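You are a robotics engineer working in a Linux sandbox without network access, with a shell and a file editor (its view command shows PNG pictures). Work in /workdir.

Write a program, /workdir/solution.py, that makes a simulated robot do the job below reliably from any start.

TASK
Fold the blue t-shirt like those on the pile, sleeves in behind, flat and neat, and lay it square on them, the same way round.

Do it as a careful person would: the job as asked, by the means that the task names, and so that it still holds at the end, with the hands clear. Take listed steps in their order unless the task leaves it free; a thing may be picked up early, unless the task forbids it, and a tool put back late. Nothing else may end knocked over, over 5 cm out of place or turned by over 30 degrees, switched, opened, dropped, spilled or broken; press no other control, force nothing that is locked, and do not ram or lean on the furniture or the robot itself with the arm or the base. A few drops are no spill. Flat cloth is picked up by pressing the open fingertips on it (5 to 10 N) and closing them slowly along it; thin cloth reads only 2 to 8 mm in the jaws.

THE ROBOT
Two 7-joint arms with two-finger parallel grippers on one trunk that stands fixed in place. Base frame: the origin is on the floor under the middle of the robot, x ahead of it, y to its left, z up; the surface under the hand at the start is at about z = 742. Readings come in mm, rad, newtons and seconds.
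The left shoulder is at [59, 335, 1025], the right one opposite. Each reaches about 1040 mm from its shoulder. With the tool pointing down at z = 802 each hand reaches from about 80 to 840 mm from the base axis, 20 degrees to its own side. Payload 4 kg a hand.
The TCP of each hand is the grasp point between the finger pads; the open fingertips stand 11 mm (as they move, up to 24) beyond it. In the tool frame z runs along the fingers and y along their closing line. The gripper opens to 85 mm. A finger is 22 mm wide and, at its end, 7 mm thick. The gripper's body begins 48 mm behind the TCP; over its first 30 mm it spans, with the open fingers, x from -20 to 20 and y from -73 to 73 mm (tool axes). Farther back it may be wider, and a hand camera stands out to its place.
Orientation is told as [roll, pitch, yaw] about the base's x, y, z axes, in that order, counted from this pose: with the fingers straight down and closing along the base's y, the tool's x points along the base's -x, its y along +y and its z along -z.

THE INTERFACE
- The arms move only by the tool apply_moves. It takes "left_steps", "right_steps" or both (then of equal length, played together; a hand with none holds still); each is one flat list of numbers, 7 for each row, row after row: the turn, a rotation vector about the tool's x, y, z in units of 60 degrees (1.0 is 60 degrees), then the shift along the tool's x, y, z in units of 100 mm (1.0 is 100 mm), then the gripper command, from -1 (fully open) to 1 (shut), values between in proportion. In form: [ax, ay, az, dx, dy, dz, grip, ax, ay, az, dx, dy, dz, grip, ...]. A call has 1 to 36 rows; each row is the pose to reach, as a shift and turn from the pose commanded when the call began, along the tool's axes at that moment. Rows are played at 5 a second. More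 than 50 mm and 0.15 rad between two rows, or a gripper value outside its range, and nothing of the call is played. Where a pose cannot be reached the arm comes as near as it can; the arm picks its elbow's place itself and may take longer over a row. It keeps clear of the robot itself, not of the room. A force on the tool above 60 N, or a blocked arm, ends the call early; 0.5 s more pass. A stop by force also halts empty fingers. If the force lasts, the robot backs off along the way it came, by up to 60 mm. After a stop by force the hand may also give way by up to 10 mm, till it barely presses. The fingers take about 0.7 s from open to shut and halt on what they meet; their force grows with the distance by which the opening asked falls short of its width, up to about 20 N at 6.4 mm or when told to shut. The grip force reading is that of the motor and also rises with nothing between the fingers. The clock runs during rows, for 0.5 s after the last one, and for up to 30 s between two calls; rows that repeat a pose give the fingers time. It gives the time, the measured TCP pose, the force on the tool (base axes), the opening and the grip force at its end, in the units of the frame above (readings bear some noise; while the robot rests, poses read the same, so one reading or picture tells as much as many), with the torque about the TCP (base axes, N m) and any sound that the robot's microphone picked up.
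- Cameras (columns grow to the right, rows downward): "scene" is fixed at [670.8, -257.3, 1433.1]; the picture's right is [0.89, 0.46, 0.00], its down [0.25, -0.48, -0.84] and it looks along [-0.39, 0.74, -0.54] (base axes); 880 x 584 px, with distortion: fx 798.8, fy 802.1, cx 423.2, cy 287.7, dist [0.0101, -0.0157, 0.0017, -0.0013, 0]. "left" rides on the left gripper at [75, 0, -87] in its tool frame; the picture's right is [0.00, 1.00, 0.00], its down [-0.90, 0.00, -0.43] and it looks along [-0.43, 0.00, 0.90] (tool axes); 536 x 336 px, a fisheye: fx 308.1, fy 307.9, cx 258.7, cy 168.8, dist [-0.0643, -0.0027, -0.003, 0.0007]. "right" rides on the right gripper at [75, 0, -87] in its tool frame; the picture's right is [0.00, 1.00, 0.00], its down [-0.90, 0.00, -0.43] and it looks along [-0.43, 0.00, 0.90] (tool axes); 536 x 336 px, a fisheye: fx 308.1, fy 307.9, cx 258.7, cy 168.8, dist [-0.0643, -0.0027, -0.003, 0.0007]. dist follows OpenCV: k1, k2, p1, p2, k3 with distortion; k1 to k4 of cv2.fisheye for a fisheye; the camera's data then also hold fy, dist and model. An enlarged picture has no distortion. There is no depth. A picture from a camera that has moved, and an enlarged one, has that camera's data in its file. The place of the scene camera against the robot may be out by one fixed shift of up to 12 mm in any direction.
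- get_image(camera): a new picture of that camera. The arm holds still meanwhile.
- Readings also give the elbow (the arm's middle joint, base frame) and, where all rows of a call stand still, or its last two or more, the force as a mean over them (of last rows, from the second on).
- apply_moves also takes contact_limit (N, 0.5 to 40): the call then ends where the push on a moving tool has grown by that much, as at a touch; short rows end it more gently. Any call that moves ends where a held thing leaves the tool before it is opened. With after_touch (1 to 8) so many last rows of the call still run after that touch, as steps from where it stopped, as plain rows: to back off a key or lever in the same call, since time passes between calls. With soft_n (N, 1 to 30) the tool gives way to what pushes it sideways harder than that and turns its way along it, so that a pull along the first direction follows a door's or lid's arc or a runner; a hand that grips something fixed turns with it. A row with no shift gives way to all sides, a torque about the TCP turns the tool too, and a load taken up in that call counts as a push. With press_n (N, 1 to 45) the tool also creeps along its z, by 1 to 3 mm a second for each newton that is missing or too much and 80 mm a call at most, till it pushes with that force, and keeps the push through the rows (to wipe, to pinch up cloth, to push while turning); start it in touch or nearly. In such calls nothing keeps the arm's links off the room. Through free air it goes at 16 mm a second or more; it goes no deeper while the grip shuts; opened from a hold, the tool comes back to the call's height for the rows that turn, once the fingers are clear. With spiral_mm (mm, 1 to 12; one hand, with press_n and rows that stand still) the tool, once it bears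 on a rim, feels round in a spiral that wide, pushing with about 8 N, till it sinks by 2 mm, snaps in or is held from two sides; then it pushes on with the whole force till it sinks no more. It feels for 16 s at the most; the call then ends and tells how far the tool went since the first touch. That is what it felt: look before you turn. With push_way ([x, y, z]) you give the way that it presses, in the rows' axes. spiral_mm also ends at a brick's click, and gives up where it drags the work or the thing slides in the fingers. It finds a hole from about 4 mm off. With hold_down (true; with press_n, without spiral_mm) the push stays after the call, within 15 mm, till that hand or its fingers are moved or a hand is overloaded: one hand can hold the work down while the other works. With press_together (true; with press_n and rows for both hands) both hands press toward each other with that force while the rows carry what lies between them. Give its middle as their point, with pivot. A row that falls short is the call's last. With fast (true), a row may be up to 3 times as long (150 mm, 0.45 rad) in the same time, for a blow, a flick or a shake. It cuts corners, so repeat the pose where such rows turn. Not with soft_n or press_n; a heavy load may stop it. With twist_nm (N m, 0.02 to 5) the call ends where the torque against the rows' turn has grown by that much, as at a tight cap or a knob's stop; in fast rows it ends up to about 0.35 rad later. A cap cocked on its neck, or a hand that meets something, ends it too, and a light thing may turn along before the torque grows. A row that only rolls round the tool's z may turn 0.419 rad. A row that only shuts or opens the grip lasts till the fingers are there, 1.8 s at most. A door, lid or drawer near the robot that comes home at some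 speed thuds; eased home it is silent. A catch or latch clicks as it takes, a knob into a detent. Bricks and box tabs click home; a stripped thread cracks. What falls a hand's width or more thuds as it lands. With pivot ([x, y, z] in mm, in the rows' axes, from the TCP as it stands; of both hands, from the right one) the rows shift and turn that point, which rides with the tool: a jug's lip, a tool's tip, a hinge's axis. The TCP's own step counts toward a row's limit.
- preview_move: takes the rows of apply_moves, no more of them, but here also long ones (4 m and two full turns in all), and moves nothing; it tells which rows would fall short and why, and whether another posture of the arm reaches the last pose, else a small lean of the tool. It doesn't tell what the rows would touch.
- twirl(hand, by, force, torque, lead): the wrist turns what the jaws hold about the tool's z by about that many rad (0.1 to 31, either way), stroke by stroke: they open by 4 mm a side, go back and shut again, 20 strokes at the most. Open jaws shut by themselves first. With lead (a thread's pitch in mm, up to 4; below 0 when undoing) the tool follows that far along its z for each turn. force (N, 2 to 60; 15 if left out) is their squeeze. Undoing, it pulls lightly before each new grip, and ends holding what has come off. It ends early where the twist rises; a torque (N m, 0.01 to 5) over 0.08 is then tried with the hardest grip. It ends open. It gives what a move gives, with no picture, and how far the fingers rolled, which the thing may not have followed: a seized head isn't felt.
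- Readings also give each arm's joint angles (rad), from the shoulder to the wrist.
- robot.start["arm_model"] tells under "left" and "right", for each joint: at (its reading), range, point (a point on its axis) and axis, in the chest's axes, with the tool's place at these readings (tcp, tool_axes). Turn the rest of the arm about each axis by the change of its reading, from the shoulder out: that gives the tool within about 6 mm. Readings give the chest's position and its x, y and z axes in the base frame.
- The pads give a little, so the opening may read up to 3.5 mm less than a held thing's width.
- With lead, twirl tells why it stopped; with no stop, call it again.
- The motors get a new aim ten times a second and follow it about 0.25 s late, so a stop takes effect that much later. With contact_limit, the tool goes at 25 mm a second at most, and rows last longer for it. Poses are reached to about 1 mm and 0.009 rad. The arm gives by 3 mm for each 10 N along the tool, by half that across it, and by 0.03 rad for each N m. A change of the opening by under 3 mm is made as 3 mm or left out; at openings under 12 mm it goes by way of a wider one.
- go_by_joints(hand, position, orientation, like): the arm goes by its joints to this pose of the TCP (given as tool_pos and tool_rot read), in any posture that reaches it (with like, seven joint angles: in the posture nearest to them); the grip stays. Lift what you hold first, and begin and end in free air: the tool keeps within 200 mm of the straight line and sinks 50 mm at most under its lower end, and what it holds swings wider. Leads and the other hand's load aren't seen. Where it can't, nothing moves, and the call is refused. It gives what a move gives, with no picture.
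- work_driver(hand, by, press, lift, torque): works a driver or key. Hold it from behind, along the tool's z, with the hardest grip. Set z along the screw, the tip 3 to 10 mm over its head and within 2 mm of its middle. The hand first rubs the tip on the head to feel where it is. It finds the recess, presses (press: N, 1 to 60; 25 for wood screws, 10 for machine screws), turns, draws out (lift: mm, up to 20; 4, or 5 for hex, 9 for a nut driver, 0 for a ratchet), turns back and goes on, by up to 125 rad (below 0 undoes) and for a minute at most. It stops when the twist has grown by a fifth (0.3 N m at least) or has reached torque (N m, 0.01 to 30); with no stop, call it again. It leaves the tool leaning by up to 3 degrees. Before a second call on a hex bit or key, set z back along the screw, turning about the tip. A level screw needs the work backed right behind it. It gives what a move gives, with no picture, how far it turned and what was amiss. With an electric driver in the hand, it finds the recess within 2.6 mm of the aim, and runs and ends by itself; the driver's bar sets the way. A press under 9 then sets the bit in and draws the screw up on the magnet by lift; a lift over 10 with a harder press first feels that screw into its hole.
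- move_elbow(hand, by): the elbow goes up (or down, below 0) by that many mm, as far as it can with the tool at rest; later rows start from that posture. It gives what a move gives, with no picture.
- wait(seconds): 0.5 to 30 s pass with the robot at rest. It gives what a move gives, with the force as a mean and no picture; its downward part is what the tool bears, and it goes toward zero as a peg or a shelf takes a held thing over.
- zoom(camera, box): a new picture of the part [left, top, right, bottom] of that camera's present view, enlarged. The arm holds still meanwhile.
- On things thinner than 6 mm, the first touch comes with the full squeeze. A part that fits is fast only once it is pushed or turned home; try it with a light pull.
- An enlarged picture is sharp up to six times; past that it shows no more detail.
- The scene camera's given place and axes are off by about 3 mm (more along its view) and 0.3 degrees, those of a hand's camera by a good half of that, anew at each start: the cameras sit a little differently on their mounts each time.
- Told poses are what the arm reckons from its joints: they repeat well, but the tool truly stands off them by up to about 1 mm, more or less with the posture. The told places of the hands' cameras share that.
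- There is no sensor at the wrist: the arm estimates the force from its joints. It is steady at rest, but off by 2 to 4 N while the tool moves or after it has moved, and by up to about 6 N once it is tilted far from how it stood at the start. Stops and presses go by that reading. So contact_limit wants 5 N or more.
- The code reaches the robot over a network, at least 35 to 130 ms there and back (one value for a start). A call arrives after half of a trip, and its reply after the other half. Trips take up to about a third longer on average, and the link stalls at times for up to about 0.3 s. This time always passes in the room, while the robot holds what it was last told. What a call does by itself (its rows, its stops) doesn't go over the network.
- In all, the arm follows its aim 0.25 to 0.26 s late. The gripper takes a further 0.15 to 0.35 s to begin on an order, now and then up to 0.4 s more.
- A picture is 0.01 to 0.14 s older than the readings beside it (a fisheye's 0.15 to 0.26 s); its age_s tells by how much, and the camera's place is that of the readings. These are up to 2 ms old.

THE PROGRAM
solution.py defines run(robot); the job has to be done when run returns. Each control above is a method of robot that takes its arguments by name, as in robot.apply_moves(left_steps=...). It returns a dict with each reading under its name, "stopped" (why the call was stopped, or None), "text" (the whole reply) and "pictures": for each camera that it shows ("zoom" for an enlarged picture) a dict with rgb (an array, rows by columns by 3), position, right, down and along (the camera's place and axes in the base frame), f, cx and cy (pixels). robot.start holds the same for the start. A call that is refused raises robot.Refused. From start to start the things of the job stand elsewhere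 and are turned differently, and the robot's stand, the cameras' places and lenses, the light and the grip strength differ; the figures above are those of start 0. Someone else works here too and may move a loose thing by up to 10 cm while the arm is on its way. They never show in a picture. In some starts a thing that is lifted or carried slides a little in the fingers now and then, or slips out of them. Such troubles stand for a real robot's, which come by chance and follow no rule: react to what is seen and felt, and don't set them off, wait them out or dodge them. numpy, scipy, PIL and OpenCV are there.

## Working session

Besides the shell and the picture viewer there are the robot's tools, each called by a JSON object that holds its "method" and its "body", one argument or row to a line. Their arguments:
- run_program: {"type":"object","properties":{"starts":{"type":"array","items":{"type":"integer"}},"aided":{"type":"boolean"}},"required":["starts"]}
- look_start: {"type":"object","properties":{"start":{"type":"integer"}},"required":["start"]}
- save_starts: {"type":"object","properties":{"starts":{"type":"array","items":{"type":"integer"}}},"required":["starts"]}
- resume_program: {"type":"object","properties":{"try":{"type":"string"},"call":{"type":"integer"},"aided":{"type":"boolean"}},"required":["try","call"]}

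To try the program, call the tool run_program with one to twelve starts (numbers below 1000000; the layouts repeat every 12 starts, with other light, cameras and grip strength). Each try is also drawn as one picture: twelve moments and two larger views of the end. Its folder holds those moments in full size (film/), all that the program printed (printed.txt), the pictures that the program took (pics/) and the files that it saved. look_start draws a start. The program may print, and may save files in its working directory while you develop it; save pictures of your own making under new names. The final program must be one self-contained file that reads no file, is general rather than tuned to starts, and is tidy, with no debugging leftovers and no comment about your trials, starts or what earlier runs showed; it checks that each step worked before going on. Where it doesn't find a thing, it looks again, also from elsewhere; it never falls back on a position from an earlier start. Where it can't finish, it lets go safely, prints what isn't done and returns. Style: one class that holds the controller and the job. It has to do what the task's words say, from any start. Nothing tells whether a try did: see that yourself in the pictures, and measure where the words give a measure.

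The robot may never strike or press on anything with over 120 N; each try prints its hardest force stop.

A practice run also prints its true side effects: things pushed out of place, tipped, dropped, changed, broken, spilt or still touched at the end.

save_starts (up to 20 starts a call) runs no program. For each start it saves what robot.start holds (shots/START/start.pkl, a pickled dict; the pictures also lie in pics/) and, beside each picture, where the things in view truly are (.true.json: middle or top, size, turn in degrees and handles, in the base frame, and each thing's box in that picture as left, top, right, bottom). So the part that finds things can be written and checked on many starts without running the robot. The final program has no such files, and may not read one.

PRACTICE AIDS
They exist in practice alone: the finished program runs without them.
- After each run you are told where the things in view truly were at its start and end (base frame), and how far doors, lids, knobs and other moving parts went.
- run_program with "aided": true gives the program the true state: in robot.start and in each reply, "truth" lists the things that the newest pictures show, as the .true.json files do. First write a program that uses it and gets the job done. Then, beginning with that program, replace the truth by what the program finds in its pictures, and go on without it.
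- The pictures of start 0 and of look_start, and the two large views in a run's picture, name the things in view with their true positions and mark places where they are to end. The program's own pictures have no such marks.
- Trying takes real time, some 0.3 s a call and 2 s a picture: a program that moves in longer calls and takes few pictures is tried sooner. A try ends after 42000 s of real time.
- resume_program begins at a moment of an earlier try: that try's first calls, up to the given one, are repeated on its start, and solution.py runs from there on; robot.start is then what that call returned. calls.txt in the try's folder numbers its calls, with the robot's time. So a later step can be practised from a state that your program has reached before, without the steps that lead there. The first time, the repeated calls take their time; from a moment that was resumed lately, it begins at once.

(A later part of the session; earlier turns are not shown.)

```bash
cd /workdir; for s in 122 123 127 128; do echo == $s; grep -n -B4 "CUT" runs/011_start$s/log.txt | grep -v "^--" | cut -c1-300 | grep -B4 "left the" | head -40; done
```

```text
== 122
32-[1074 t=70.3]   mv l[591,270,754,-74,0,0,40] F1,0,-1 w40.0 e[0,3,0] q[0.2,0.8,0.1,1.5,-0.1,0.8,1.3]  
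33-[1107 t=71.3]   mv l[591,270,741,-74,0,0,40] F-0,-1,6 w40.4 e[0,3,3] q[0.2,0.8,0.1,1.5,-0.1,0.8,1.3]  
34-[1166 t=73.0]   mv l[591,270,751,-74,0,0,0] F1,-0,-1 w1.2 e[0,3,0] q[0.2,0.8,0.1,1.5,-0.1,0.8,1.3]  
35-[1166 t=73.0] > trail left
36:[1325 t=78.9]   mv l[519,391,1192,-74,3,0,0] F1,1,-0 w0.0 e[0,0,0] q[-0.0,0.4,0.2,0.9,-0.1,1.9,1.5] r[512,-231,1259,0,12,0,85] F2,-0,-0 w85.2 e[0,0,0] q[0.3,0.3,0.1,0.8,0.0,1.8,-0.2] ('CUT', 'stopped in row 25 (left hand): the held thing left the tool; the commanded pose is now the measured one',
116-[3998 t=202.9]   mv l[780,682,1372,-82,57,28,0] F2,-2,-1 w2.9 e[1,-2,-1] q[-0.6,0.6,-0.7,0.5,0.6,1.0,1.7] r[780,-9,1372,86,56,25,0] F1,-4,-1 w3.1 e[0,-2,1] q[0.3,0.6,-0.3,0.5,0.2,1.0,1.0]  
117-[4021 t=203.8]   mv l[780,692,1372,-82,57,29,0] F0,-1,-2 w2.9 e[2,-2,-1] q[-0.7,0.6,-0.7,0.5,0.6,1.0,1.7] r[780,-19,1372,86,56,24,0] F1,-4,-0 w3.1 e[0,-1,1] q[0.3,0.6,-0.3,0.5,0.2,1.0,1.0]  
118-[4047 t=204.7]   mv l[780,702,1372,-82,57,29,0] F2,-3,-1 w2.9 e[2,-3,-1] q[-0.7,0.6,-0.7,0.5,0.6,1.0,1.7] r[780,-29,1372,86,55,23,0] F2,-4,-0 w3.1 e[1,0,0] q[0.3,0.6,-0.3,0.5,0.2,1.1,1.0]  
119-[4073 t=205.6]   mv l[780,712,1372,-82,57,30,0] F2,-2,-3 w2.9 e[2,-2,-2] q[-0.7,0.6,-0.7,0.5,0.6,0.9,1.7] r[780,-39,1372,86,56,22,0] F1,-3,-1 w2.9 e[1,-2,0] q[0.3,0.5,-0.3,0.5,0.2,1.0,1.1]  
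120:[4107 t=206.8]   mv l[782,721,1370,-82,57,31,0] F1,0,-2 w2.9 e[0,0,0] q[-0.7,0.7,-0.7,0.5,0.6,0.9,1.8] r[780,-51,1373,86,55,21,0] F0,-4,0 w0.0 e[0,0,0] q[0.3,0.5,-0.3,0.5,0.2,1.1,1.1] ('CUT', 'stopped in row 1 (right hand): the held thing left the tool; the commanded pose is now the measured one
== 123
160-[5474 t=272.8]   mv l[744,861,1372,82,57,44,0] F-2,-4,2 w2.7 e[0,-2,1] q[-0.4,0.8,1.2,0.6,-1.2,0.9,-0.4] r[744,118,1372,71,54,36,0] F3,1,0 w2.0 e[0,-1,0] q[0.5,0.6,-0.2,0.5,0.2,0.9,0.6]  
161-[5509 t=273.6]   mv l[744,866,1372,82,57,44,0] F0,-2,0 w2.7 e[0,-2,1] q[-0.4,0.8,1.2,0.5,-1.2,0.9,-0.4] r[744,113,1372,71,55,35,0] F3,1,-0 w2.0 e[0,0,0] q[0.5,0.6,-0.2,0.5,0.2,0.9,0.6]  
162-[5546 t=274.4]   mv l[744,876,1372,82,57,46,0] F0,-4,1 w2.7 e[1,-2,0] q[-0.4,0.8,1.2,0.5,-1.2,0.9,-0.4] r[744,103,1372,71,54,34,0] F1,2,-1 w2.0 e[0,-1,0] q[0.5,0.6,-0.2,0.5,0.2,0.9,0.6]  
163-[5546 t=274.4] > lay_down [832, 490] [282, 490] 500 771.2
164:[5681 t=277.3]   mv l[613,875,1043,82,30,23,0] F0,-3,2 w2.7 e[0,0,0] q[-0.4,0.8,1.1,1.1,-1.2,1.1,-0.1] r[613,104,1042,71,27,16,0] F1,-1,2 w0.0 e[0,0,0] q[0.6,0.6,-0.1,1.2,0.2,0.9,0.4] ('CUT', 'stopped in row 10 (right hand): the held thing left the tool; the commanded pose is now the measured on
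== 127
84-[2898 t=150.2]   mv l[554,-51,754,-61,0,0,40] F-1,1,1 w39.5 e[1,0,-1] q[0.6,1.0,-0.0,1.1,0.0,1.0,0.4]  
85-[2922 t=151.2]   mv l[554,-51,741,-61,0,0,40] F-2,1,6 w40.1 e[2,-1,2] q[0.6,1.0,-0.0,1.1,0.0,1.0,0.4]  
86-[3011 t=153.6]   mv l[554,-51,751,-61,0,0,0] F-1,2,2 w1.1 e[1,1,-2] q[0.6,1.0,-0.0,1.1,0.0,1.0,0.4]  
87-[3011 t=153.6] > trail left
88:[3129 t=156.7]   mv l[518,-230,1561,-61,51,-62,0] F1,4,2 w0.0 e[0,0,0] q[0.8,0.4,-0.1,0.5,0.1,0.8,0.2] r[512,-631,1259,0,18,-4,85] F2,1,0 w85.1 e[0,0,0] q[-0.5,0.4,0.3,0.6,-0.3,1.8,0.7] ('CUT', 'stopped in row 12 (left hand): the held thing left the tool; the commanded pose is now the measured on
== 128
23-[379 t=48.4]   mv l[402,96,741,-122,0,0,40] F-2,0,17 w41.4 e[2,0,9] q[0.4,0.7,-0.3,2.0,0.4,0.5,1.2]  
24-[474 t=50.1]   mv l[402,96,744,-122,0,0,40] F-2,0,12 w40.3 e[2,0,6] q[0.4,0.7,-0.3,2.0,0.4,0.5,1.2]  
25-[541 t=51.2]   mv l[402,96,754,-122,0,0,0] F-0,-1,4 w10.6 e[0,2,1] q[0.4,0.7,-0.3,2.0,0.4,0.6,1.2]  
26-[541 t=51.2] > trail left
27:[724 t=55.6]   mv l[518,-110,1533,-122,50,-48,0] F1,-1,-0 w0.0 e[0,0,0] q[0.5,0.3,-0.5,0.6,0.3,1.1,1.3] r[509,-549,1259,0,15,-2,85] F-3,-1,0 w85.1 e[0,0,0] q[-0.4,0.4,0.3,0.7,-0.2,1.8,0.6] ('CUT', 'stopped in row 17 (left hand): the held thing left the tool; the commanded pose is now the measured
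140-[4080 t=222.9]   mv l[448,277,741,-39,0,0,40] F-2,-0,17 w41.0 e[0,-2,6] q[-0.3,0.7,-0.6,2.0,0.7,0.6,-0.1]  
141-[4162 t=224.4]   mv l[448,277,744,-39,0,0,40] F1,-0,11 w41.0 e[1,0,4] q[-0.3,0.7,-0.6,2.0,0.7,0.6,-0.1]  
142-[4264 t=226.1]   mv l[448,277,754,-39,0,0,0] F-0,-0,3 w4.6 e[-1,-1,0] q[-0.3,0.7,-0.6,2.0,0.7,0.6,-0.1]  
143-[4264 t=226.1] > trail left
144:[4411 t=229.7]   mv l[505,-65,1444,-39,38,-34,0] F-2,0,0 w0.0 e[0,0,0] q[0.4,0.3,-0.9,0.5,0.6,1.5,-0.2] r[512,-499,1260,0,13,-1,85] F-1,-1,1 w85.1 e[0,0,0] q[-0.3,0.3,0.2,0.7,-0.2,1.9,0.4] ('CUT', 'stopped in row 12 (left hand): the held thing left the tool; the commanded pose is now the measure
201-[7322 t=328.4]   mv r[510,25,754,103,0,0,40] F-1,1,1 w39.9 e[-1,1,0] q[0.5,0.9,-0.4,1.3,0.4,0.9,0.9]  
202-[7346 t=329.4]   mv r[510,25,741,103,0,0,40] F-2,0,5 w39.9 e[0,1,3] q[0.5,1.0,-0.3,1.3,0.4,0.9,0.9]  
203-[7400 t=331.1]   mv r[510,25,751,103,0,0,0] F-1,1,2 w1.5 e[-1,0,1] q[0.5,0.9,-0.4,1.4,0.4,0.9,0.9]  
204-[7400 t=331.1] > lay_out 500
205:[7490 t=334.1]   mv l[775,565,1374,-95,54,18,0] F1,-2,1 w2.7 e[0,0,0] q[-0.6,0.6,-0.9,0.5,0.8,1.2,1.8] r[774,-93,1373,104,54,18,0] F-3,0,-1 w0.0 e[0,0,0] q[0.2,0.5,-0.4,0.5,0.3,1.1,1.4] ('CUT', 'stopped in row 11 (right hand): the held thing left the tool; the commanded pose is now the measured 
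```

```bash
cd /workdir; ls runs/010_start110 runs/011_start121 runs/006_start7 runs/008_start7| head -60; for s in runs/011_*; do echo == $s; grep -E "> pinch|TROUBLE in (pinch|carry)|> (trail|lay_out|halve|spread|shake_out)|,0\] F.* w[0-9.]+ " $s/log.txt | awk '{print}' | grep -E "> pinch|TROUBLE|,75[0-9],[-0-9]+,[-0-9]+,[-0-9]+,0\]|,74[5-9],[-0-9]+,[-0-9]+,[-0-9]+,0\]" | sed -E 's/ e\[[^]]*\] q\[[^]]*\]//g' | cut -c1-170; done
```

```text
runs/006_start7:
calls.txt
film.png
log.txt
printed.txt
solution.py

runs/008_start7:
calls.txt
film.png
printed.txt
solution.py

runs/010_start110:
calls.txt
film.png
log.txt
printed.txt
solution.py
top_01.png
top_02.png
top_03.png
top_04.png
top_05.png
top_06.png
top_07.png
top_08.png
top_09.png
top_10.png

runs/011_start121:
calls.txt
film
film.png
log.txt
pics
printed.txt
solution.py
top_01.png
top_02.png
top_03.png
top_04.png
top_05.png
top_06.png
top_07.png
top_08.png
top_09.png
top_10.png
top_11.png
top_12.png
top_13.png
== runs/011_start121
[147 t=49.2] > pinch {'r': [342, -329, 743, -44, -3, 3]} over=170
[506 t=57.8]   mv r[342,-329,752,-44,-3,3,0] F2,-1,3 w6.3  
[1007 t=70.5] > pinch {'r': [535, -68, 742, 92, 0, 0]}
[1127 t=78.7]   mv r[535,-68,751,92,0,0,0] F-0,-0,1 w3.3  
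[1408 t=87.7] > pinch {'l': [506, 120, 742, -86, 0, 0]}
[1688 t=96.4]   mv l[506,120,751,-86,0,0,0] F-0,0,0 w1.9  
[2109 t=110.6]   mv l[230,285,752,-87,-19,5,0] F1,-1,-0 w1.5 r[230,-460,752,91,-10,8,0] F2,1,5 w2.2  
[2245 t=120.6] > pinch {'r': [228, 251, 742, 114, 0, 0]} over=170
[2356 t=130.1]   mv r[228,251,750,114,0,0,0] F1,-1,0 w3.3  
[2645 t=139.0] > pinch {'l': [423, 122, 742, -88, 0, 0]}
[2928 t=146.4]   mv l[423,122,751,-88,0,0,0] F-0,0,-1 w3.3  
[3398 t=159.5]   mv l[230,290,752,-96,-19,5,0] F1,-1,0 w3.0 r[230,-465,752,106,-9,7,0] F2,-1,-0 w2.2  
[3515 t=170.0] > pinch {'l': [222, 272, 746, -56, -14, 20], 'r': [660, -257, 742, -37, 0, 0]}
[3672 t=179.1]   mv l[222,272,755,-56,-14,20,0] F0,1,-1 w4.1 r[660,-257,749,-37,0,0,0] F1,0,-0 w3.7  
[4095 t=191.7]   mv l[230,285,752,-95,-19,5,0] F1,-1,0 w3.7 r[230,-460,752,-77,-10,8,0] F-0,2,-1 w3.7  
[4206 t=199.8] > pinch {'l': [400, 123, 742, 94, 0, 0], 'r': [434, -319, 742, 94, 0, 0]} gap=36
[4355 t=207.5]   mv l[400,123,751,94,0,0,0] F-0,2,-0 w0.0 r[434,-319,751,94,0,0,0] F2,1,1 w0.0  
[4355 t=207.5] TROUBLE in pinch a pinch came up empty
[4437 t=222.2] > pinch {'l': [397, 129, 742, 92, 0, 0], 'r': [431, -320, 742, 92, 0, 0]} gap=36
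[4585 t=230.6]   mv l[397,129,751,92,0,0,0] F0,1,-1 w0.0 r[431,-320,751,92,0,0,0] F1,1,0 w0.0  
[4585 t=230.6] TROUBLE in pinch a pinch came up empty
[4674 t=243.8] > pinch {'l': [397, 127, 742, 92, 0, 0], 'r': [431, -317, 742, 92, 0, 0]} gap=36
[4860 t=252.9]   mv l[397,127,751,92,0,0,0] F-0,0,-1 w0.0 r[431,-317,751,92,0,0,0] F-1,-0,1 w1.9  
[4860 t=252.9] TROUBLE in pinch a pinch came up empty
[5380 t=274.3] > pinch {'r': [420, -68, 742, -2, 0, 0]} over=170
[5792 t=282.9]   mv r[420,-68,751,-2,0,0,0] F-1,-0,1 w7.8  
[6382 t=295.1] > pinch {'r': [585, -70, 742, 80, 0, 0]}
[6501 t=303.4]   mv r[585,-70,749,80,0,0,0] F0,0,-0 w3.3  
[6813 t=312.4] > pinch {'l': [538, 119, 742, 59, 0, 0]}
[7123 t=319.4]   mv l[538,119,751,59,0,0,0] F-1,0,-1 w0.0  
[7123 t=319.4] TROUBLE in pinch a pinch came up empty
== runs/011_start122
[138 t=45.1] > pinch {'l': [374, 82, 742, -109, 0, 0]} over=170
[504 t=53.7]   mv l[374,82,751,-109,0,0,0] F1,-1,-1 w12.0  
[1049 t=65.9] > pinch {'l': [591, 270, 742, -74, 0, 0]}
[1166 t=73.0]   mv l[591,270,751,-74,0,0,0] F1,-0,-1 w1.2  
[1325 t=78.9] TROUBLE in carry stopped in row 25 (left hand): the held thing left the tool; the commanded pose is now the measured one
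[1406 t=93.8] > pinch {'l': [432, 74, 742, 43, 0, 0]} over=170
[1594 t=102.4]   mv l[432,74,751,43,0,0,0] F0,-0,-2 w4.0  
[1970 t=114.4] > pinch {'l': [694, 85, 742, -73, 0, 0]}
[2155 t=124.0]   mv l[694,85,749,-73,0,0,0] F1,-0,-1 w5.5  
[2443 t=132.6] > pinch {'r': [628, 120, 743, 75, 1, 4]}
[2722 t=141.0]   mv r[628,120,750,75,1,4,0] F2,-1,-2 w2.4  
[3151 t=155.7]   mv l[233,721,752,-83,0,0,0] F2,-2,3 w4.0 r[232,-48,752,65,0,0,0] F1,1,2 w2.4  
[3299 t=172.2] > pinch {'l': [214, 3, 742, -96, 0, 0]} over=170
[3409 t=181.5]   mv l[214,3,748,-96,0,0,0] F1,1,-1 w2.9  
[3646 t=190.5] > pinch {'r': [361, 130, 742, 72, 0, 0]}
[3859 t=198.4]   mv r[361,130,751,72,0,0,0] F1,1,-0 w3.1  
[4107 t=206.8] TROUBLE in carry stopped in row 1 (right hand): the held thing left the tool; the commanded pose is now the measured one
[4483 t=227.8] > pinch {'l': [329, 168, 742, 24, 0, 0]} over=170
[4666 t=235.4]   mv l[329,168,751,24,0,0,0] F1,-1,-1 w11.2  
[5200 t=247.6] > pinch {'l': [425, 188, 742, -88, 0, 0]}
[5352 t=254.4]   mv l[425,188,751,-88,0,0,0] F0,0,-1 w9.6  
[5837 t=266.4] > pinch {'l': [414, 187, 742, -108, 0, 0]}
[6104 t=275.9]   mv l[414,187,750,-108,0,0,0] F1,-0,0 w4.8  
[6484 t=287.9] > pinch {'l': [551, 216, 742, -61, 0, 0]}
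[6593 t=295.9]   mv l[551,216,751,-61,0,0,0] F2,0,-1 w2.4  
[6887 t=304.9] > pinch {'r': [384, 60, 742, 73, 0, 0]}
[7181 t=313.6]   mv r[384,60,751,73,0,0,0] F2,-0,-1 w4.0  
[7517 t=326.4]   mv l[233,730,752,-50,0,0,0] F1,-0,-0 w2.4 r[232,-67,752,84,0,0,0] F2,-1,0 w3.6  
== runs/011_start123
[255 t=80.9] > pinch {'l': [443, 515, 742, 52, 0, 0]} over=170
[553 t=88.5]   mv l[443,515,751,52,0,0,0] F1,-1,1 w4.7  
[971 t=100.4] > pinch {'l': [481, 465, 742, 87, 0, 0]}
[1146 t=108.3]   mv l[481,465,751,87,0,0,0] F0,0,-0 w2.7  
[1501 t=120.0] > pinch {'l': [655, 305, 742, -88, 0, 0]}
[1633 t=129.4]   mv l[655,305,749,-88,0,0,0] F1,0,-1 w9.0  
[1868 t=137.3] > pinch {'r': [426, 224, 742, 62, 0, 0]}
[2145 t=145.7]   mv r[426,224,750,62,0,0,0] F2,0,1 w5.1  
[2437 t=155.0]   mv l[282,860,752,-79,0,0,0] F1,-0,-0 w2.7 r[282,120,752,72,0,0,0] F2,-0,2 w4.3  
[2535 t=164.4] > pinch {'l': [705, 560, 742, 12, 0, 0], 'r': [295, 109, 742, 65, 0, 0]}
[2681 t=173.2]   mv l[705,560,750,12,0,0,0] F0,-1,0 w2.3 r[295,109,751,65,0,0,0] F1,-2,1 w2.0  
[3039 t=186.5]   mv l[282,839,752,54,0,0,0] F0,-1,-0 w2.3 r[282,142,752,107,0,0,0] F1,1,1 w2.0  
[3155 t=196.8] > pinch {'l': [466, 711, 742, 94, 0, 0], 'r': [484, 252, 743, 94, 0, 4]} gap=36
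[3306 t=207.4]   mv l[466,711,749,94,0,0,0] F-0,-1,-0 w0.0 r[484,252,749,94,0,4,0] F1,0,1 w3.1  
[3306 t=207.4] TROUBLE in pinch a pinch came up empty
[3559 t=221.9] > pinch {'l': [381, 355, 742, -48, 0, 0]} over=170
[3752 t=229.4]   mv l[381,355,751,-48,0,0,0] F0,-1,-0 w3.5  
[4162 t=240.2] > pinch {'l': [508, 338, 742, 78, 0, 0]}
[4350 t=248.8]   mv l[508,338,751,78,0,0,0] F-0,-1,-0 w3.1  
[4780 t=258.1] > pinch {'r': [495, 254, 743, 67, 2, 4]}
[5181 t=266.0]   mv r[495,254,752,67,2,4,0] F1,-0,0 w2.0  
[5681 t=277.3] TROUBLE in carry stopped in row 10 (right hand): the held thing left the tool; the commanded pose is now the measured one
[6168 t=297.6] > pinch {'l': [524, 608, 742, 108, 0, 0]} over=170
[6333 t=304.6]   mv l[524,608,751,108,0,0,0] F-1,0,0 w9.8  
[6725 t=316.6] > pinch {'l': [510, 369, 742, 67, 0, 0]}
[6967 t=324.9]   mv l[510,369,751,67,0,0,0] F0,1,1 w2.3  
[7277 t=334.1] > pinch {'r': [468, 278, 744, 87, 0, 8]}
[7527 t=342.2]   mv r[468,278,751,87,0,8,0] F0,-1,2 w2.0  
[7794 t=353.7]   mv l[282,860,752,73,0,0,0] F0,-2,2 w2.3 r[282,121,752,94,0,0,0] F0,0,2 w2.0  
== runs/011_start126
[119 t=42.5] > pinch {'l': [545, 54, 742, -114, 0, 0]} over=170
[448 t=50.3]   mv l[545,54,751,-114,0,0,0] F-0,-0,2 w12.8  
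[935 t=62.0] > pinch {'l': [521, 156, 742, 62, 0, 0]}
[1039 t=72.1]   mv l[521,156,750,62,0,0,0] F-1,-0,-1 w0.0  
[1039 t=72.1] TROUBLE in pinch a pinch came up empty
[1112 t=92.6] > pinch {'l': [524, 156, 742, 61, 0, 0]} over=170
[1187 t=99.4]   mv l[524,156,751,61,0,0,0] F-0,-0,-0 w0.0  
[1187 t=99.4] TROUBLE in pinch a pinch came up empty
[1238 t=114.0] > pinch {'l': [526, 157, 742, 64, 0, 0]} over=170
[1320 t=121.2]   mv l[526,157,751,64,0,0,0] F1,0,0 w4.0  
[1688 t=133.0] > pinch {'l': [540, 18, 742, -90, 0, 0]}
[1821 t=141.5]   mv l[540,18,751,-90,0,0,0] F-0,-1,-1 w4.4  
[2215 t=153.1] > pinch {'l': [618, 58, 742, -104, 0, 0]}
[2335 t=160.9]   mv l[618,58,751,-104,0,0,0] F-1,-2,1 w4.0  
[2584 t=169.4] > pinch {'r': [694, 7, 743, 83, 0, 4]}
[2791 t=177.1]   mv r[694,7,752,83,0,4,0] F-1,-0,-0 w3.5  
[3206 t=191.8]   mv l[382,639,752,-112,0,0,0] F-1,-2,2 w4.0 r[382,-149,752,75,0,0,0] F1,3,-2 w3.5  
[3293 t=201.9] > pinch {'l': [373, -157, 742, -128, 0, 0]} over=170
[3367 t=212.3]   mv l[373,-157,747,-128,0,0,0] F-1,-0,0 w2.9  
[3617 t=221.3] > pinch {'r': [686, -6, 742, -60, 0, 0]}
[3830 t=228.7]   mv r[686,-6,749,-60,0,0,0] F1,-2,-2 w10.3  
[4268 t=241.7]   mv l[382,640,752,-136,0,0,0] F1,-2,2 w2.9 r[382,-150,752,-67,0,0,0] F1,1,-2 w2.9  
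[4408 t=258.5] > pinch {'l': [787, 401, 743, -2, 4, 0], 'r': [356, -67, 742, 52, 0, 0]}
[4659 t=268.7]   mv l[787,401,749,-2,4,0,0] F-1,-1,-0 w0.0 r[356,-67,751,52,0,0,0] F1,-2,-0 w4.8  
[4659 t=268.7] TROUBLE in pinch a pinch came up empty
[5209 t=291.5] > pinch {'l': [699, 380, 742, -71, 0, 0]} over=170
[5465 t=299.1]   mv l[699,380,751,-71,0,0,0] F0,0,3 w6.8  
[6050 t=310.7] > pinch {'l': [633, 70, 742, -81, 0, 0]}
[6252 t=319.8]   mv l[633,70,749,-81,0,0,0] F-1,-1,-0 w2.0  
[6479 t=327.6] > pinch {'r': [681, -66, 742, -60, 0, 0]}
[6725 t=334.8]   mv r[681,-66,749,-60,0,0,0] F2,-1,-0 w2.4  
[7087 t=345.4]   mv l[382,643,752,-88,0,0,0] F-1,-2,1 w1.5 r[382,-157,752,-67,0,0,0] F1,-1,-2 w1.5  
== runs/011_start127
[127 t=41.2] > pinch {'l': [386, -98, 742, -107, 0, 0]} over=170
[474 t=48.9]   mv l[386,-98,754,-107,0,0,0] F1,-0,3 w7.2  
[961 t=60.8] > pinch {'l': [544, 100, 742, -85, 0, 0]}
[1094 t=68.9]   mv l[544,100,751,-85,0,0,0] F0,0,0 w2.1  
[1375 t=80.6] > pinch {'l': [505, -42, 742, -90, 0, 0]}
[1490 t=88.2]   mv l[505,-42,751,-90,0,0,0] F-0,-0,3 w4.0  
[1795 t=99.7] > pinch {'l': [556, 30, 742, -83, 0, 0]}
[2031 t=108.1]   mv l[556,30,751,-83,0,0,0] F0,-1,3 w3.6  
[2314 t=117.0] > pinch {'r': [613, 42, 742, -44, 0, 0]}
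[2537 t=123.5]   mv r[613,42,751,-44,0,0,0] F2,2,1 w0.0  
[2537 t=123.5] TROUBLE in pinch a pinch came up empty
[2866 t=145.2] > pinch {'l': [554, -51, 742, -61, 0, 0]} over=170
[3011 t=153.6]   mv l[554,-51,751,-61,0,0,0] F-1,2,2 w1.1  
[3129 t=156.7] TROUBLE in carry stopped in row 12 (left hand): the held thing left the tool; the commanded pose is now the measured one
[3242 t=175.5] > pinch {'l': [455, -359, 746, -101, -5, -24]} over=170
[3453 t=184.6]   mv l[455,-359,755,-101,-5,-24,0] F2,-1,2 w3.2  
[3798 t=195.9] > pinch {'l': [411, -36, 742, -115, 0, 0]}
[3918 t=202.6]   mv l[411,-36,751,-115,0,0,0] F0,-0,2 w5.5  
[4297 t=213.1] > pinch {'l': [555, -44, 742, -56, 0, 0]}
[4506 t=222.0]   mv l[555,-44,751,-56,0,0,0] F2,-0,3 w4.0  
[4997 t=232.0] > pinch {'l': [506, -20, 742, -106, 0, 0]}
[5178 t=238.7]   mv l[506,-20,751,-106,0,0,0] F-1,-2,-1 w9.1  
[5237 t=246.6] TROUBLE in carry the shirt slipped out of the fingers
[5346 t=272.0] > pinch {'l': [507, -28, 742, -111, 0, 0]} over=170
[5528 t=279.5]   mv l[507,-28,751,-111,0,0,0] F1,0,0 w0.8  
[5610 t=291.1] > pinch {'l': [506, -28, 742, -107, 0, 0]}
[5829 t=299.2]   mv l[506,-28,751,-107,0,0,0] F-2,2,0 w4.0  
[6316 t=310.9] > pinch {'l': [474, 21, 742, -120, 0, 0]}
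[6463 t=319.1]   mv l[474,21,751,-120,0,0,0] F-1,-1,1 w1.5  
[6747 t=328.1] > pinch {'r': [527, -52, 742, 105, 0, 0]}
[7105 t=336.1]   mv r[527,-52,751,105,0,0,0] F-0,0,1 w4.0  
[7502 t=349.7]   mv l[233,417,752,-121,-15,-8,0] F1,-3,3 w1.5 r[232,-326,752,104,-21,-1,0] F2,1,5 w3.6  
== runs/011_start128
[134 t=42.2] > pinch {'l': [402, 96, 742, -122, 0, 0]} over=170
[541 t=51.2]   mv l[402,96,754,-122,0,0,0] F-0,-1,4 w10.6  
[724 t=55.6] TROUBLE in carry stopped in row 17 (left hand): the held thing left the tool; the commanded pose is now the measured one
[862 t=76.6] > pinch {'l': [421, -187, 742, -129, 0, 0]} over=170
[1513 t=97.3] > pinch {'l': [616, 226, 742, -43, 0, 0]}
[1651 t=105.0]   mv l[616,226,751,-43,0,0,0] F1,-1,1 w4.2  
[1937 t=113.9] > pinch {'r': [477, -15, 742, 70, 0, 0]}
[2237 t=122.1]   mv r[477,-15,749,70,0,0,0] F-1,0,1 w4.2  
[2610 t=135.7]   mv l[233,625,752,-40,0,0,0] F1,-2,3 w2.7 r[232,-165,752,73,-6,-6,0] F-1,-0,2 w3.4  
[2711 t=152.9] > pinch {'l': [228, 590, 742, 81, 0, 0], 'r': [660, 118, 744, -14, 12, -3]}
[2832 t=162.1]   mv l[228,590,751,81,0,0,0] F-1,-0,1 w5.3 r[660,118,753,-14,12,-3,0] F-0,-1,1 w2.3  
[3286 t=176.0]   mv l[233,593,752,39,0,0,0] F0,-1,2 w4.6 r[232,-133,752,-57,-3,-3,0] F0,2,2 w2.3  
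[3383 t=186.1] > pinch {'l': [367, 473, 742, 93, 0, 0], 'r': [401, 31, 742, 93, 0, 0]} gap=36
[3486 t=194.3]   mv l[367,473,751,93,0,0,0] F1,0,0 w4.2 r[401,31,751,93,0,0,0] F-1,-1,0 w0.0  
[3486 t=194.3] TROUBLE in pinch a pinch came up empty
[3847 t=215.5] > pinch {'l': [448, 277, 742, -39, 0, 0]} over=170
[4264 t=226.1]   mv l[448,277,754,-39,0,0,0] F-0,-0,3 w4.6  
[4411 t=229.7] TROUBLE in carry stopped in row 12 (left hand): the held thing left the tool; the commanded pose is now the measured one
[4499 t=244.8] > pinch {'l': [556, 190, 742, -86, 0, 0]} over=170
[4720 t=252.7]   mv l[556,190,751,-86,0,0,0] F1,-2,3 w2.7  
[5156 t=263.9] > pinch {'l': [567, -20, 742, -87, 0, 0]}
[5438 t=272.3]   mv l[567,-20,751,-87,0,0,0] F-2,-2,5 w11.8  
[5981 t=283.8] > pinch {'l': [447, 63, 742, -101, 0, 0]}
[6181 t=292.2]   mv l[447,63,751,-101,0,0,0] F1,1,2 w4.6  
[6533 t=303.9] > pinch {'l': [549, 88, 742, -96, 0, 0]}
[6808 t=313.6]   mv l[549,88,751,-96,0,0,0] F-1,0,4 w4.9  
[7175 t=322.4] > pinch {'r': [510, 25, 742, 103, 0, 0]}
[7400 t=331.1]   mv r[510,25,751,103,0,0,0] F-1,1,2 w1.5  
[7490 t=334.1] TROUBLE in carry stopped in row 11 (right hand): the held thing left the tool; the commanded pose is now the measured one
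```

```bash
cd /workdir; grep -n -A32 "def pinch" dev/core_v2.py; for s in runs/010_*; do echo == $s; grep -E "> pinch|TROUBLE|,75[0-9],[-0-9]+,[-0-9]+,[-0-9]+,0\]|,74[0-9],[-0-9]+,[-0-9]+,[-0-9]+,0\]" $s/log.txt| sed -E 's/ e\[[^]]*\]//g;s/ q\[[^]]*\]//g' | cut -c1-170 | head -24; done
```

```text
366:    def pinch(self, places, gap=40.0, over=70.0):
367-        """Presses the open fingertips on the cloth at these poses and shuts them along it."""
368-        if places is None:
369-            raise Trouble("the cloth is out of reach")
370-        low = {h: p[2] - 0.5 for h, p in places.items()}
371-        above = {h: pose(p[:2], p[2] + over, p[3], p[4:6], gap) for h, p in places.items()}
372-        for hand, p in places.items():
373-            above = {**self.out_of_the_way(OTHER[hand], p[1]), **above}
374-        if not self.move(above, {**{h: pose(z=z + 9) for h, z in low.items()}, "speed": 250},
375-                         {**{h: pose(z=z) for h, z in low.items()}, "rows": 2}):
376-            raise Trouble("the fingers did not get down to the cloth")
377-        for _ in range(8):
378-            push = {h: self.reading[h + "_wrist_force"][2] for h in places}
379-            wrong = {h: f for h, f in push.items() if not 4 < f < 15}
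380-            if not wrong:
381-                break
382-            self.move({h: pose(z=self.pose[h][2] + np.clip(0.35 * (f - 8), -3, 8)) for h, f in wrong.items()})
383-        self.move({h: pose(gap=gap / 2) for h in places}, {h: pose(gap=0) for h in places},
384-                  {**{h: pose(z=self.pose[h][2] + 10) for h in places}, "rows": 2})
385-        if not all(self.holds(h) for h in places):
386-            raise Trouble("a pinch came up empty")
387-
388-    def let_go(self, hands, away=(0, 0)):
389-        """Opens the fingers, brushes by `away` over the pinched ridge and goes to the lookouts."""
390-        self.move({h: pose(gap=26) for h in hands},
391-                  {**{h: pose(self.pose[h][:2] + away, self.pose[h][2] + 2) for h in hands}, "speed": 100},
392-                  {h: pose(z=max(self.pose[h][2], TABLE + 150)) for h in hands},
393-                  self.lookouts())
394-
395-    def recover(self):
396-        """Puts down whatever is held, well on the table, and brings the arms back to their usual posture."""
397-        for hand in HANDS:
398-            self.take_pose_from_reading(hand, self.pose[hand][6])
== runs/010_start110
[173 t=31.2] > pinch {'l': [526, 152, 742, -35, 0, 0]}
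[800 t=49.6] > pinch {'l': [496, 264, 742, -73, 0, 0]}
[1332 t=68.2] > pinch {'r': [434, 77, 742, 70, 0, 0]}
[2248 t=97.0] > pinch {'l': [699, 401, 742, 2, 0, 0]}
[3141 t=125.3] > pinch {'l': [677, 145, 742, -37, 0, 0], 'r': [213, -37, 742, 52, 0, 0]}
[3889 t=152.6] > pinch {'l': [573, 623, 742, 62, 0, 0], 'r': [797, 156, 748, 16, 34, 10]}
[4533 t=180.8] > pinch {'l': [249, 547, 742, 93, 0, 0], 'r': [329, -46, 742, 95, 0, 0]}
[5219 t=207.6] > pinch {'l': [644, 568, 742, 88, 0, 0], 'r': [632, -48, 742, 88, 0, 0]}
[5687 t=233.3] > pinch {'l': [569, 268, 745, 0, -3, 0], 'r': [432, 269, 749, 0, 23, 0]}
== runs/010_start111
[339 t=57.7] > pinch {'l': [618, 559, 742, -31, 0, 0]}
[918 t=76.1] > pinch {'l': [517, 447, 742, -69, 0, 0]}
[1415 t=94.5] > pinch {'r': [408, 211, 742, 60, 0, 0]}
[2235 t=121.5] > pinch {'l': [752, 494, 742, 2, 3, 0]}
[3104 t=150.8] > pinch {'l': [685, 241, 742, -44, 0, 0], 'r': [230, 165, 743, 51, 4, 6]}
[3900 t=182.7] > pinch {'l': [225, 634, 742, -15, 0, 0], 'r': [239, 105, 742, 22, 0, 0]}
[4606 t=210.6] > pinch {'l': [238, 637, 742, -35, 0, 0], 'r': [233, 79, 742, 49, 0, 0]}
== runs/010_start114
[182 t=34.0] > pinch {'l': [702, 124, 742, -21, 0, 0]}
[905 t=53.5] > pinch {'l': [474, 239, 742, 71, 0, 0]}
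[1535 t=74.6] > pinch {'l': [544, 110, 742, -97, 0, 0]}
[2141 t=97.0] > pinch {'l': [632, 44, 742, -69, 0, 0]}
[2633 t=115.4] > pinch {'r': [479, 0, 742, 90, 0, 0]}
[3494 t=142.6] > pinch {'l': [819, 263, 744, 5, 11, 1]}
[4396 t=172.2] > pinch {'l': [780, -36, 745, -42, 14, -13], 'r': [335, -78, 742, 39, 0, 0]}
[5190 t=202.9] > pinch {'l': [740, 441, 742, 54, 0, 0], 'r': [932, -23, 749, 18, 38, 12]}
== runs/010_start115
[175 t=34.2] > pinch {'l': [320, 69, 742, -35, 0, 0]}
[864 t=52.2] > pinch {'l': [499, 62, 742, -89, 0, 0]}
[1380 t=70.1] > pinch {'l': [511, -27, 742, -96, 0, 0]}
[1884 t=88.6] > pinch {'l': [580, -25, 742, -70, 0, 0]}
[2492 t=107.4] > pinch {'r': [464, -41, 742, 57, 0, 0]}
[3462 t=136.2] > pinch {'l': [709, 172, 742, -1, 0, 0]}
[4123 t=155.9] TROUBLE in hang a move with the shirt in hand was cut short
[4123 t=155.9] TROUBLE in shake_out a move with the shirt in hand was cut short
== runs/010_start116
[159 t=30.1] > pinch {'l': [532, 114, 742, -21, 0, 0]}
[894 t=47.6] > pinch {'l': [483, 261, 742, 64, 0, 0]}
[1499 t=67.5] > pinch {'l': [476, 60, 742, -96, 0, 0]}
[2100 t=88.4] > pinch {'r': [543, 24, 742, -47, 0, 0]}
[3096 t=114.1] > pinch {'l': [439, -65, 742, -10, 0, 0]}
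[4034 t=141.8] > pinch {'l': [752, 295, 742, 8, 0, 0]}
[4512 t=159.7] > pinch {'l': [438, 3, 742, 38, 0, 0]}
[5022 t=178.8] > pinch {'r': [681, 42, 743, -28, 7, -3]}
[5769 t=204.5] > pinch {'l': [634, 319, 742, 12, 0, 0]}
== runs/010_start117
[167 t=32.5] > pinch {'r': [700, -488, 742, -41, 0, 0]}
[990 t=54.8] > pinch {'r': [579, -69, 742, 66, 0, 0]}
[1576 t=74.0] > pinch {'l': [549, 162, 742, -91, 0, 0]}
[2460 t=100.8] > pinch {'l': [823, -142, 748, -23, 33, -14]}
[3239 t=135.8] > pinch {'l': [473, 321, 742, 82, 0, 0], 'r': [369, -268, 742, 82, 0, 0]}
[3814 t=161.6] > pinch {'l': [634, 318, 742, -89, 0, 0], 'r': [643, -262, 742, 90, 0, 0]}
[4299 t=195.5] TROUBLE in measure_pile the pile is not in view
[4330 t=203.5] TROUBLE in measure_pile the pile is not in view
[4507 t=251.6] TROUBLE in push_pile the pile does not slide into place
[4507 t=251.6] TROUBLE in lay_on_pile the pile does not slide into place
```

```bash
cd /workdir; head -40 runs/010_start110/calls.txt | cut -c1-220; echo; sed -n 20,50p runs/010_start110/log.txt | cut -c1-220; grep -n -A10 "^def corner" dev/core_v2.py
```

```text
1 8.9 s go_by_joints
2 17.5 s go_by_joints
3 18.3 s apply_moves
4 19.3 s wait
5 19.4 s get_image
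6 19.4 s get_image
7 20.7 s apply_moves
8 21.7 s wait
9 21.8 s get_image
10 23.0 s apply_moves
11 24.0 s wait
12 24.1 s get_image
13 26.6 s apply_moves
14 27.7 s wait
15 27.8 s get_image
16 27.8 s get_image
17 30.1 s apply_moves
18 31.2 s wait
19 31.3 s get_image
20 31.3 s get_image
21 35.5 s apply_moves
22 36.3 s apply_moves
23 38.6 s apply_moves
24 46.5 s apply_moves
25 47.6 s wait
26 47.6 s get_image
27 49.6 s apply_moves
28 52.6 s apply_moves
29 59.4 s apply_moves
30 67.2 s apply_moves
31 68.2 s wait
32 68.3 s get_image
33 71.3 s apply_moves
34 78.5 s apply_moves
35 81.5 s apply_moves
36 83.1 s apply_moves
37 84.7 s apply_moves
38 85.5 s apply_moves
39 86.3 s apply_moves
40 91.6 s apply_moves

[368 t=35.5]   mv l[526, 152, 741, -35, 0, 0, 40] F-2,16 w42.6 r[447, -267, 1290, 0, 14, 0, 85] F0,1 w85.1  
[394 t=36.3]   mv l[526, 152, 744, -35, 0, 0, 40] F-2,12 w41.4  
[474 t=38.6]   mv l[526, 152, 754, -35, 0, 0, 0] F-1,3 w4.6  
[474 t=38.6] > trail left
[699 t=46.5]   mv l[518, 773, 872, -35, 0, 0, 0] F-1,1 w4.6 r[458, 73, 1290, 0, 14, 0, 85] F-0,1 w85.1  
[740 t=47.6]   truth {'centre': [486, 577, 772], 'own_corners': [[524, 285, 747], [495, 251, 747], [560, 553, 743], [394, 569, 747]], 'neck': [510, 788, 806]}
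[740 t=47.6] see 3 area 94 ring False None
[800 t=49.6]   mv l[518, 773, 942, -35, 0, 0, 50] F-1,1 w50.5  
[800 t=49.6] > pinch {'l': [496, 264, 742, -73, 0, 0]}
[838 t=52.6]   mv l[496, 264, 741, -73, 0, 0, 40] F-1,7 w40.7 r[447, -155, 1290, 0, 14, 0, 85] F-1,1 w85.1  
[1052 t=59.4]   mv l[496, 264, 751, -73, 0, 0, 0] F-1,-1 w2.3  
[1052 t=59.4] > trail left
[1291 t=67.2]   mv l[518, 773, 872, -73, 0, 0, 0] F-1,-1 w2.3 r[458, 73, 1290, 0, 14, 0, 85] F-2,1 w85.1  
[1332 t=68.2]   truth {'centre': [508, 386, 759], 'own_corners': [[639, 379, 749], [525, 765, 885], [525, 286, 771], [452, 66, 743]], 'neck': [622, 153, 774]}
[1332 t=68.2] see 4 area 134 ring False None
[1332 t=68.2] > pinch {'r': [434, 77, 742, 70, 0, 0]}
[1424 t=71.3]   mv r[434, 77, 741, 70, 0, 0, 40] F-1,5 w40.7  
[1704 t=78.5]   mv r[434, 77, 751, 70, 0, 0, 0] F-1,-1 w3.4  
[1704 t=78.5] > hang 600
[1817 t=81.5]   mv l[790, 605, 1342, -66, 0, 0, 0] F0,-3 w2.3 r[790, -107, 1342, 77, 0, 0, 0] F1,-0 w3.4  
[1860 t=83.1]   mv l[790, 616, 1342, -66, 0, 0, 0] F-1,-1 w2.3 r[790, -118, 1342, 77, 0, 0, 0] F1,0 w3.4  
[1900 t=84.7]   mv l[790, 627, 1342, -66, 0, 0, 0] F-0,-2 w2.3 r[790, -129, 1342, 77, 0, 0, 0] F2,0 w3.4  
[1923 t=85.5]   mv l[790, 638, 1342, -66, 0, 0, 0] F-2,-1 w2.3 r[790, -140, 1342, 77, 0, 0, 0] F2,-0 w3.4  
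[1945 t=86.3]   mv l[790, 648, 1342, -66, 0, 0, 0] F-2,-3 w2.3 r[790, -151, 1342, 77, 0, 0, 0] F3,-0 w3.4  
[1945 t=86.3] > lay_out 800 500 300
[2090 t=91.6]   mv l[300, 648, 802, -66, 0, 0, 0] F-3,-0 w2.3 r[300, -151, 802, 77, 0, 0, 0] F2,1 w3.0  
[2213 t=95.9]   mv l[520, 278, 1290, 0, 16, 0, 85] F0,-1 w85.1  
[2248 t=97.0]   truth {'centre': [431, 234, 749], 'own_corners': [[584, 300, 751], [293, 622, 753], [718, 406, 746], [301, -153, 800]], 'neck': [603, 44, 744]}
[2248 t=97.0] see 5 area 194 ring False None
[2248 t=97.0] > pinch {'l': [699, 401, 742, 2, 0, 0]}
[2355 t=99.9]   mv l[699, 401, 741, 2, 0, 0, 40] F-0,4 w40.3  
130:def corner(mask, point):
131-    """Where to pinch the corner of a shape at `point`, and the bearing of its inside."""
132-    points = GRID[mask]
133-    inward = unit(points[np.linalg.norm(points - point, axis=1) < 45].mean(0) - point)
134-    return point + 13 * inward, bearing(inward)
135-
136-
137-def top_view(picture, z):
138-    """A fisheye picture as seen from above at height z, and which cells of that it shows."""
139-    rgb = picture["rgb"]
140-    rays = np.dstack([GRID, np.full(GRID.shape[:2], z)]) - picture["position"]
```

```bash
cd /workdir; grep -n "" runs/011_start121/calls.txt | sed -n 95,135p | cut -c1-200; ls runs/011_start121/pics | head -80 | tr '\n' ' '; ls runs/011_start121/film
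```

```text
95:95 176.3 s apply_moves
96:96 177.1 s apply_moves
97:97 179.1 s apply_moves
98:98 183.1 s apply_moves
99:99 183.8 s apply_moves
100:100 184.6 s apply_moves
101:101 185.4 s apply_moves
102:102 186.2 s apply_moves
103:103 187.0 s apply_moves
104:104 191.7 s apply_moves
105:105 194.2 s apply_moves
106:106 196.5 s apply_moves
107:107 197.6 s wait
108:108 197.7 s get_image
109:109 198.7 s apply_moves
110:110 199.8 s wait
111:111 199.9 s get_image
112:112 202.8 s apply_moves
113:113 204.6 s apply_moves
114:114 205.6 s apply_moves
115:115 207.5 s apply_moves
116:116 208.7 s apply_moves
117:117 211.7 s apply_moves
118:118 214.3 s apply_moves
119:119 215.4 s wait
120:120 215.4 s get_image
121:121 218.2 s apply_moves
122:122 219.3 s wait
123:123 219.4 s get_image
124:124 221.1 s apply_moves
125:125 222.2 s wait
126:126 222.3 s get_image
127:127 225.9 s apply_moves
128:128 227.7 s apply_moves
129:129 228.7 s apply_moves
130:130 230.6 s apply_moves
131:131 232.0 s apply_moves
132:132 234.4 s apply_moves
133:133 236.2 s apply_moves
134:134 237.2 s wait
135:135 237.3 s get_image
000_left.json 000_left.png 000_right.json 000_right.png 000_scene.json 000_scene.png 007_left.json 007_left.png 011_right.json 011_right.png 014_left.json 014_left.png 018_right.json 018_right.png 022_right.json 022_right.png 025_right.json 025_right.png 029_right.json 029_right.png 032_left.json 032_left.png 036_right.json 036_right.png 039_right.json 039_right.png 049_left.json 049_left.png 059_left.json 059_left.png 079_right.json 079_right.png 083_left.json 083_left.png 093_left.json 093_left.png 111_right.json 111_right.png 114_left.json 114_left.png 133_right.json 133_right.png 136_left.json 136_left.png 147_right.json 147_right.png 150_right.json 150_right.png 153_left.json 153_left.png 163_right.json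 163_right.png 167_right.json 167_right.png 170_left.json 170_left.png 184_right.json 184_right.png 187_right.json 187_right.png 190_left.json 190_left.png 198_left.json 198_left.png 208_left.json 208_left.png 222_right.json 222_right.png 00_0s.png
01_20s.png
02_44s.png
03_66s.png
04_93s.png
05_114s.png
06_145s.png
07_174s.png
08_205s.png
09_240s.png
10_298s.png
11_336s.png
```

```bash
cd /workdir; grep -n -A62 "def rows_for" runs/010_start110/solution.py | head -90; grep -n -A24 "def pinch" runs/010_start110/solution.py
```

```text
255:    def rows_for(self, start, end, speed, least):
256-        """Tool frames and gaps, at even times, along the straight way between poses."""
257-        def at(share):
258-            poses = {h: start[h] + share * (end[h] - start[h]) for h in start}
259-            return {h: (*self.tool_frame(h, p), p[6]) for h, p in poses.items()}
260-
261-        shares = np.linspace(0, 1, 13)
262-        samples = [at(share) for share in shares]
263-        effort = np.cumsum([0] + [
264-            max(max(np.linalg.norm(a[h][0] - b[h][0]) / speed,
265-                    Rotation.from_matrix(a[h][1].T @ b[h][1]).magnitude() / 1.1, 1e-3) for h in a)
266-            for a, b in zip(samples, samples[1:])])
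267-        count = max(least, int(np.ceil(5 * effort[-1] - 0.1)))
268-        return [at(s) for s in np.interp(np.arange(1, count + 1) / count * effort[-1], effort, shares)]
269-
270-    def move(self, *legs, speed=400.0, **options):
271-        """Plays legs, each {hand: pose} with an optional "speed" and least number of "rows".
272-
273-        Returns whether all of it was played.
274-        """
275-        now = {h: self.pose[h] for h in HANDS if any(h in leg for leg in legs)}
276-        rows = []
277-        for leg in legs:
278-            goal = {h: np.where(np.isnan(leg.get(h, pose())), p, leg.get(h, p)) for h, p in now.items()}
279-            rows += self.rows_for(now, goal, leg.get("speed", speed), leg.get("rows", 1))
280-            now = goal
281-        if all(np.allclose(now[h], self.pose[h]) for h in now) and len(rows) == 1:
282-            return True
283-        for first in range(0, len(rows), 36):
284-            steps = dict(options)
285-            for hand in now:
286-                tcps, turns, gaps = map(np.array, zip(*(row[hand] for row in rows[first:first + 36])))
287-                tcp, turn = self.frame[hand]
288-                turned = Rotation.from_matrix([np.eye(3), *(turn.T @ turns)])
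289-                if (np.linalg.norm(np.diff([tcp, *tcps], axis=0), axis=1).max() > 49
290-                        or (turned[:-1].inv() * turned[1:]).magnitude().max() > 0.145):
291-                    steps["fast"] = True
292-                steps[hand + "_steps"] = np.c_[turned[1:].as_rotvec(degrees=True) / 60, (tcps - tcp) @ turn / 100,
293-                                               np.clip(1 - 2 * gaps / OPEN, -1, 1)].ravel().tolist()
294-                self.frame[hand] = tcps[-1], turns[-1]
295-            self.reading = self.robot.apply_moves(**steps)
296-            if self.reading["stopped"] or any("reach" in key for key in self.reading):
297-                for hand in now:
298-                    self.take_pose_from_reading(hand, rows[first][hand][2])
299-                return False
300-        self.pose.update(now)
301-        return True
302-
303-    def carry(self, hands, *legs, **options):
304-        """A move in which these hands must keep hold of the cloth."""
305-        if not self.move(*legs, **options):
306-            raise Trouble("a move with the shirt in hand was cut short")
307-        if not all(self.holds(h) for h in hands):
308-            raise Trouble("the shirt slipped out of the fingers")
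309-
310-    def holds(self, hand):
311-        return self.reading[hand + "_width"] > 0.7
312-
313-    def lookout(self, y, depth=330.0):
314-        """A pose whose camera sees, clear of the fingers, the table around `depth` behind its near edge."""
315-        x = self.near + depth
316-        stand = np.clip(x - 60, 325, 520)
317-        return pose((stand, y), 1290, 0, (12.5 + bearing((680, x - stand - 35)), 0), OPEN)
366:    def pinch(self, places, gap=40.0, over=70.0):
367-        """Presses the open fingertips on the cloth at these poses and shuts them along it."""
368-        if places is None:
369-            raise Trouble("the cloth is out of reach")
370-        low = {h: p[2] - 0.5 for h, p in places.items()}
371-        above = {h: pose(p[:2], p[2] + over, p[3], p[4:6], gap) for h, p in places.items()}
372-        for hand, p in places.items():
373-            above = {**self.out_of_the_way(OTHER[hand], p[1]), **above}
374-        if not self.move(above, {**{h: pose(z=z + 9) for h, z in low.items()}, "speed": 250},
375-                         {**{h: pose(z=z) for h, z in low.items()}, "rows": 2}):
376-            raise Trouble("the fingers did not get down to the cloth")
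377-        for _ in range(8):
378-            push = {h: self.reading[h + "_wrist_force"][2] for h in places}
379-            wrong = {h: f for h, f in push.items() if not 4 < f < 15}
380-            if not wrong:
381-                break
382-            self.move({h: pose(z=self.pose[h][2] + np.clip(0.35 * (f - 8), -3, 8)) for h, f in wrong.items()})
383-        self.move({h: pose(gap=gap / 2) for h in places}, {h: pose(gap=0) for h in places},
384-                  {**{h: pose(z=self.pose[h][2] + 10) for h in places}, "rows": 2})
385-        if not all(self.holds(h) for h in places):
386-            raise Trouble("a pinch came up empty")
387-
388-    def let_go(self, hands, away=(0, 0)):
389-        """Opens the fingers, brushes by `away` over the pinched ridge and goes to the lookouts."""
390-        self.move({h: pose(gap=26) for h in hands},
```

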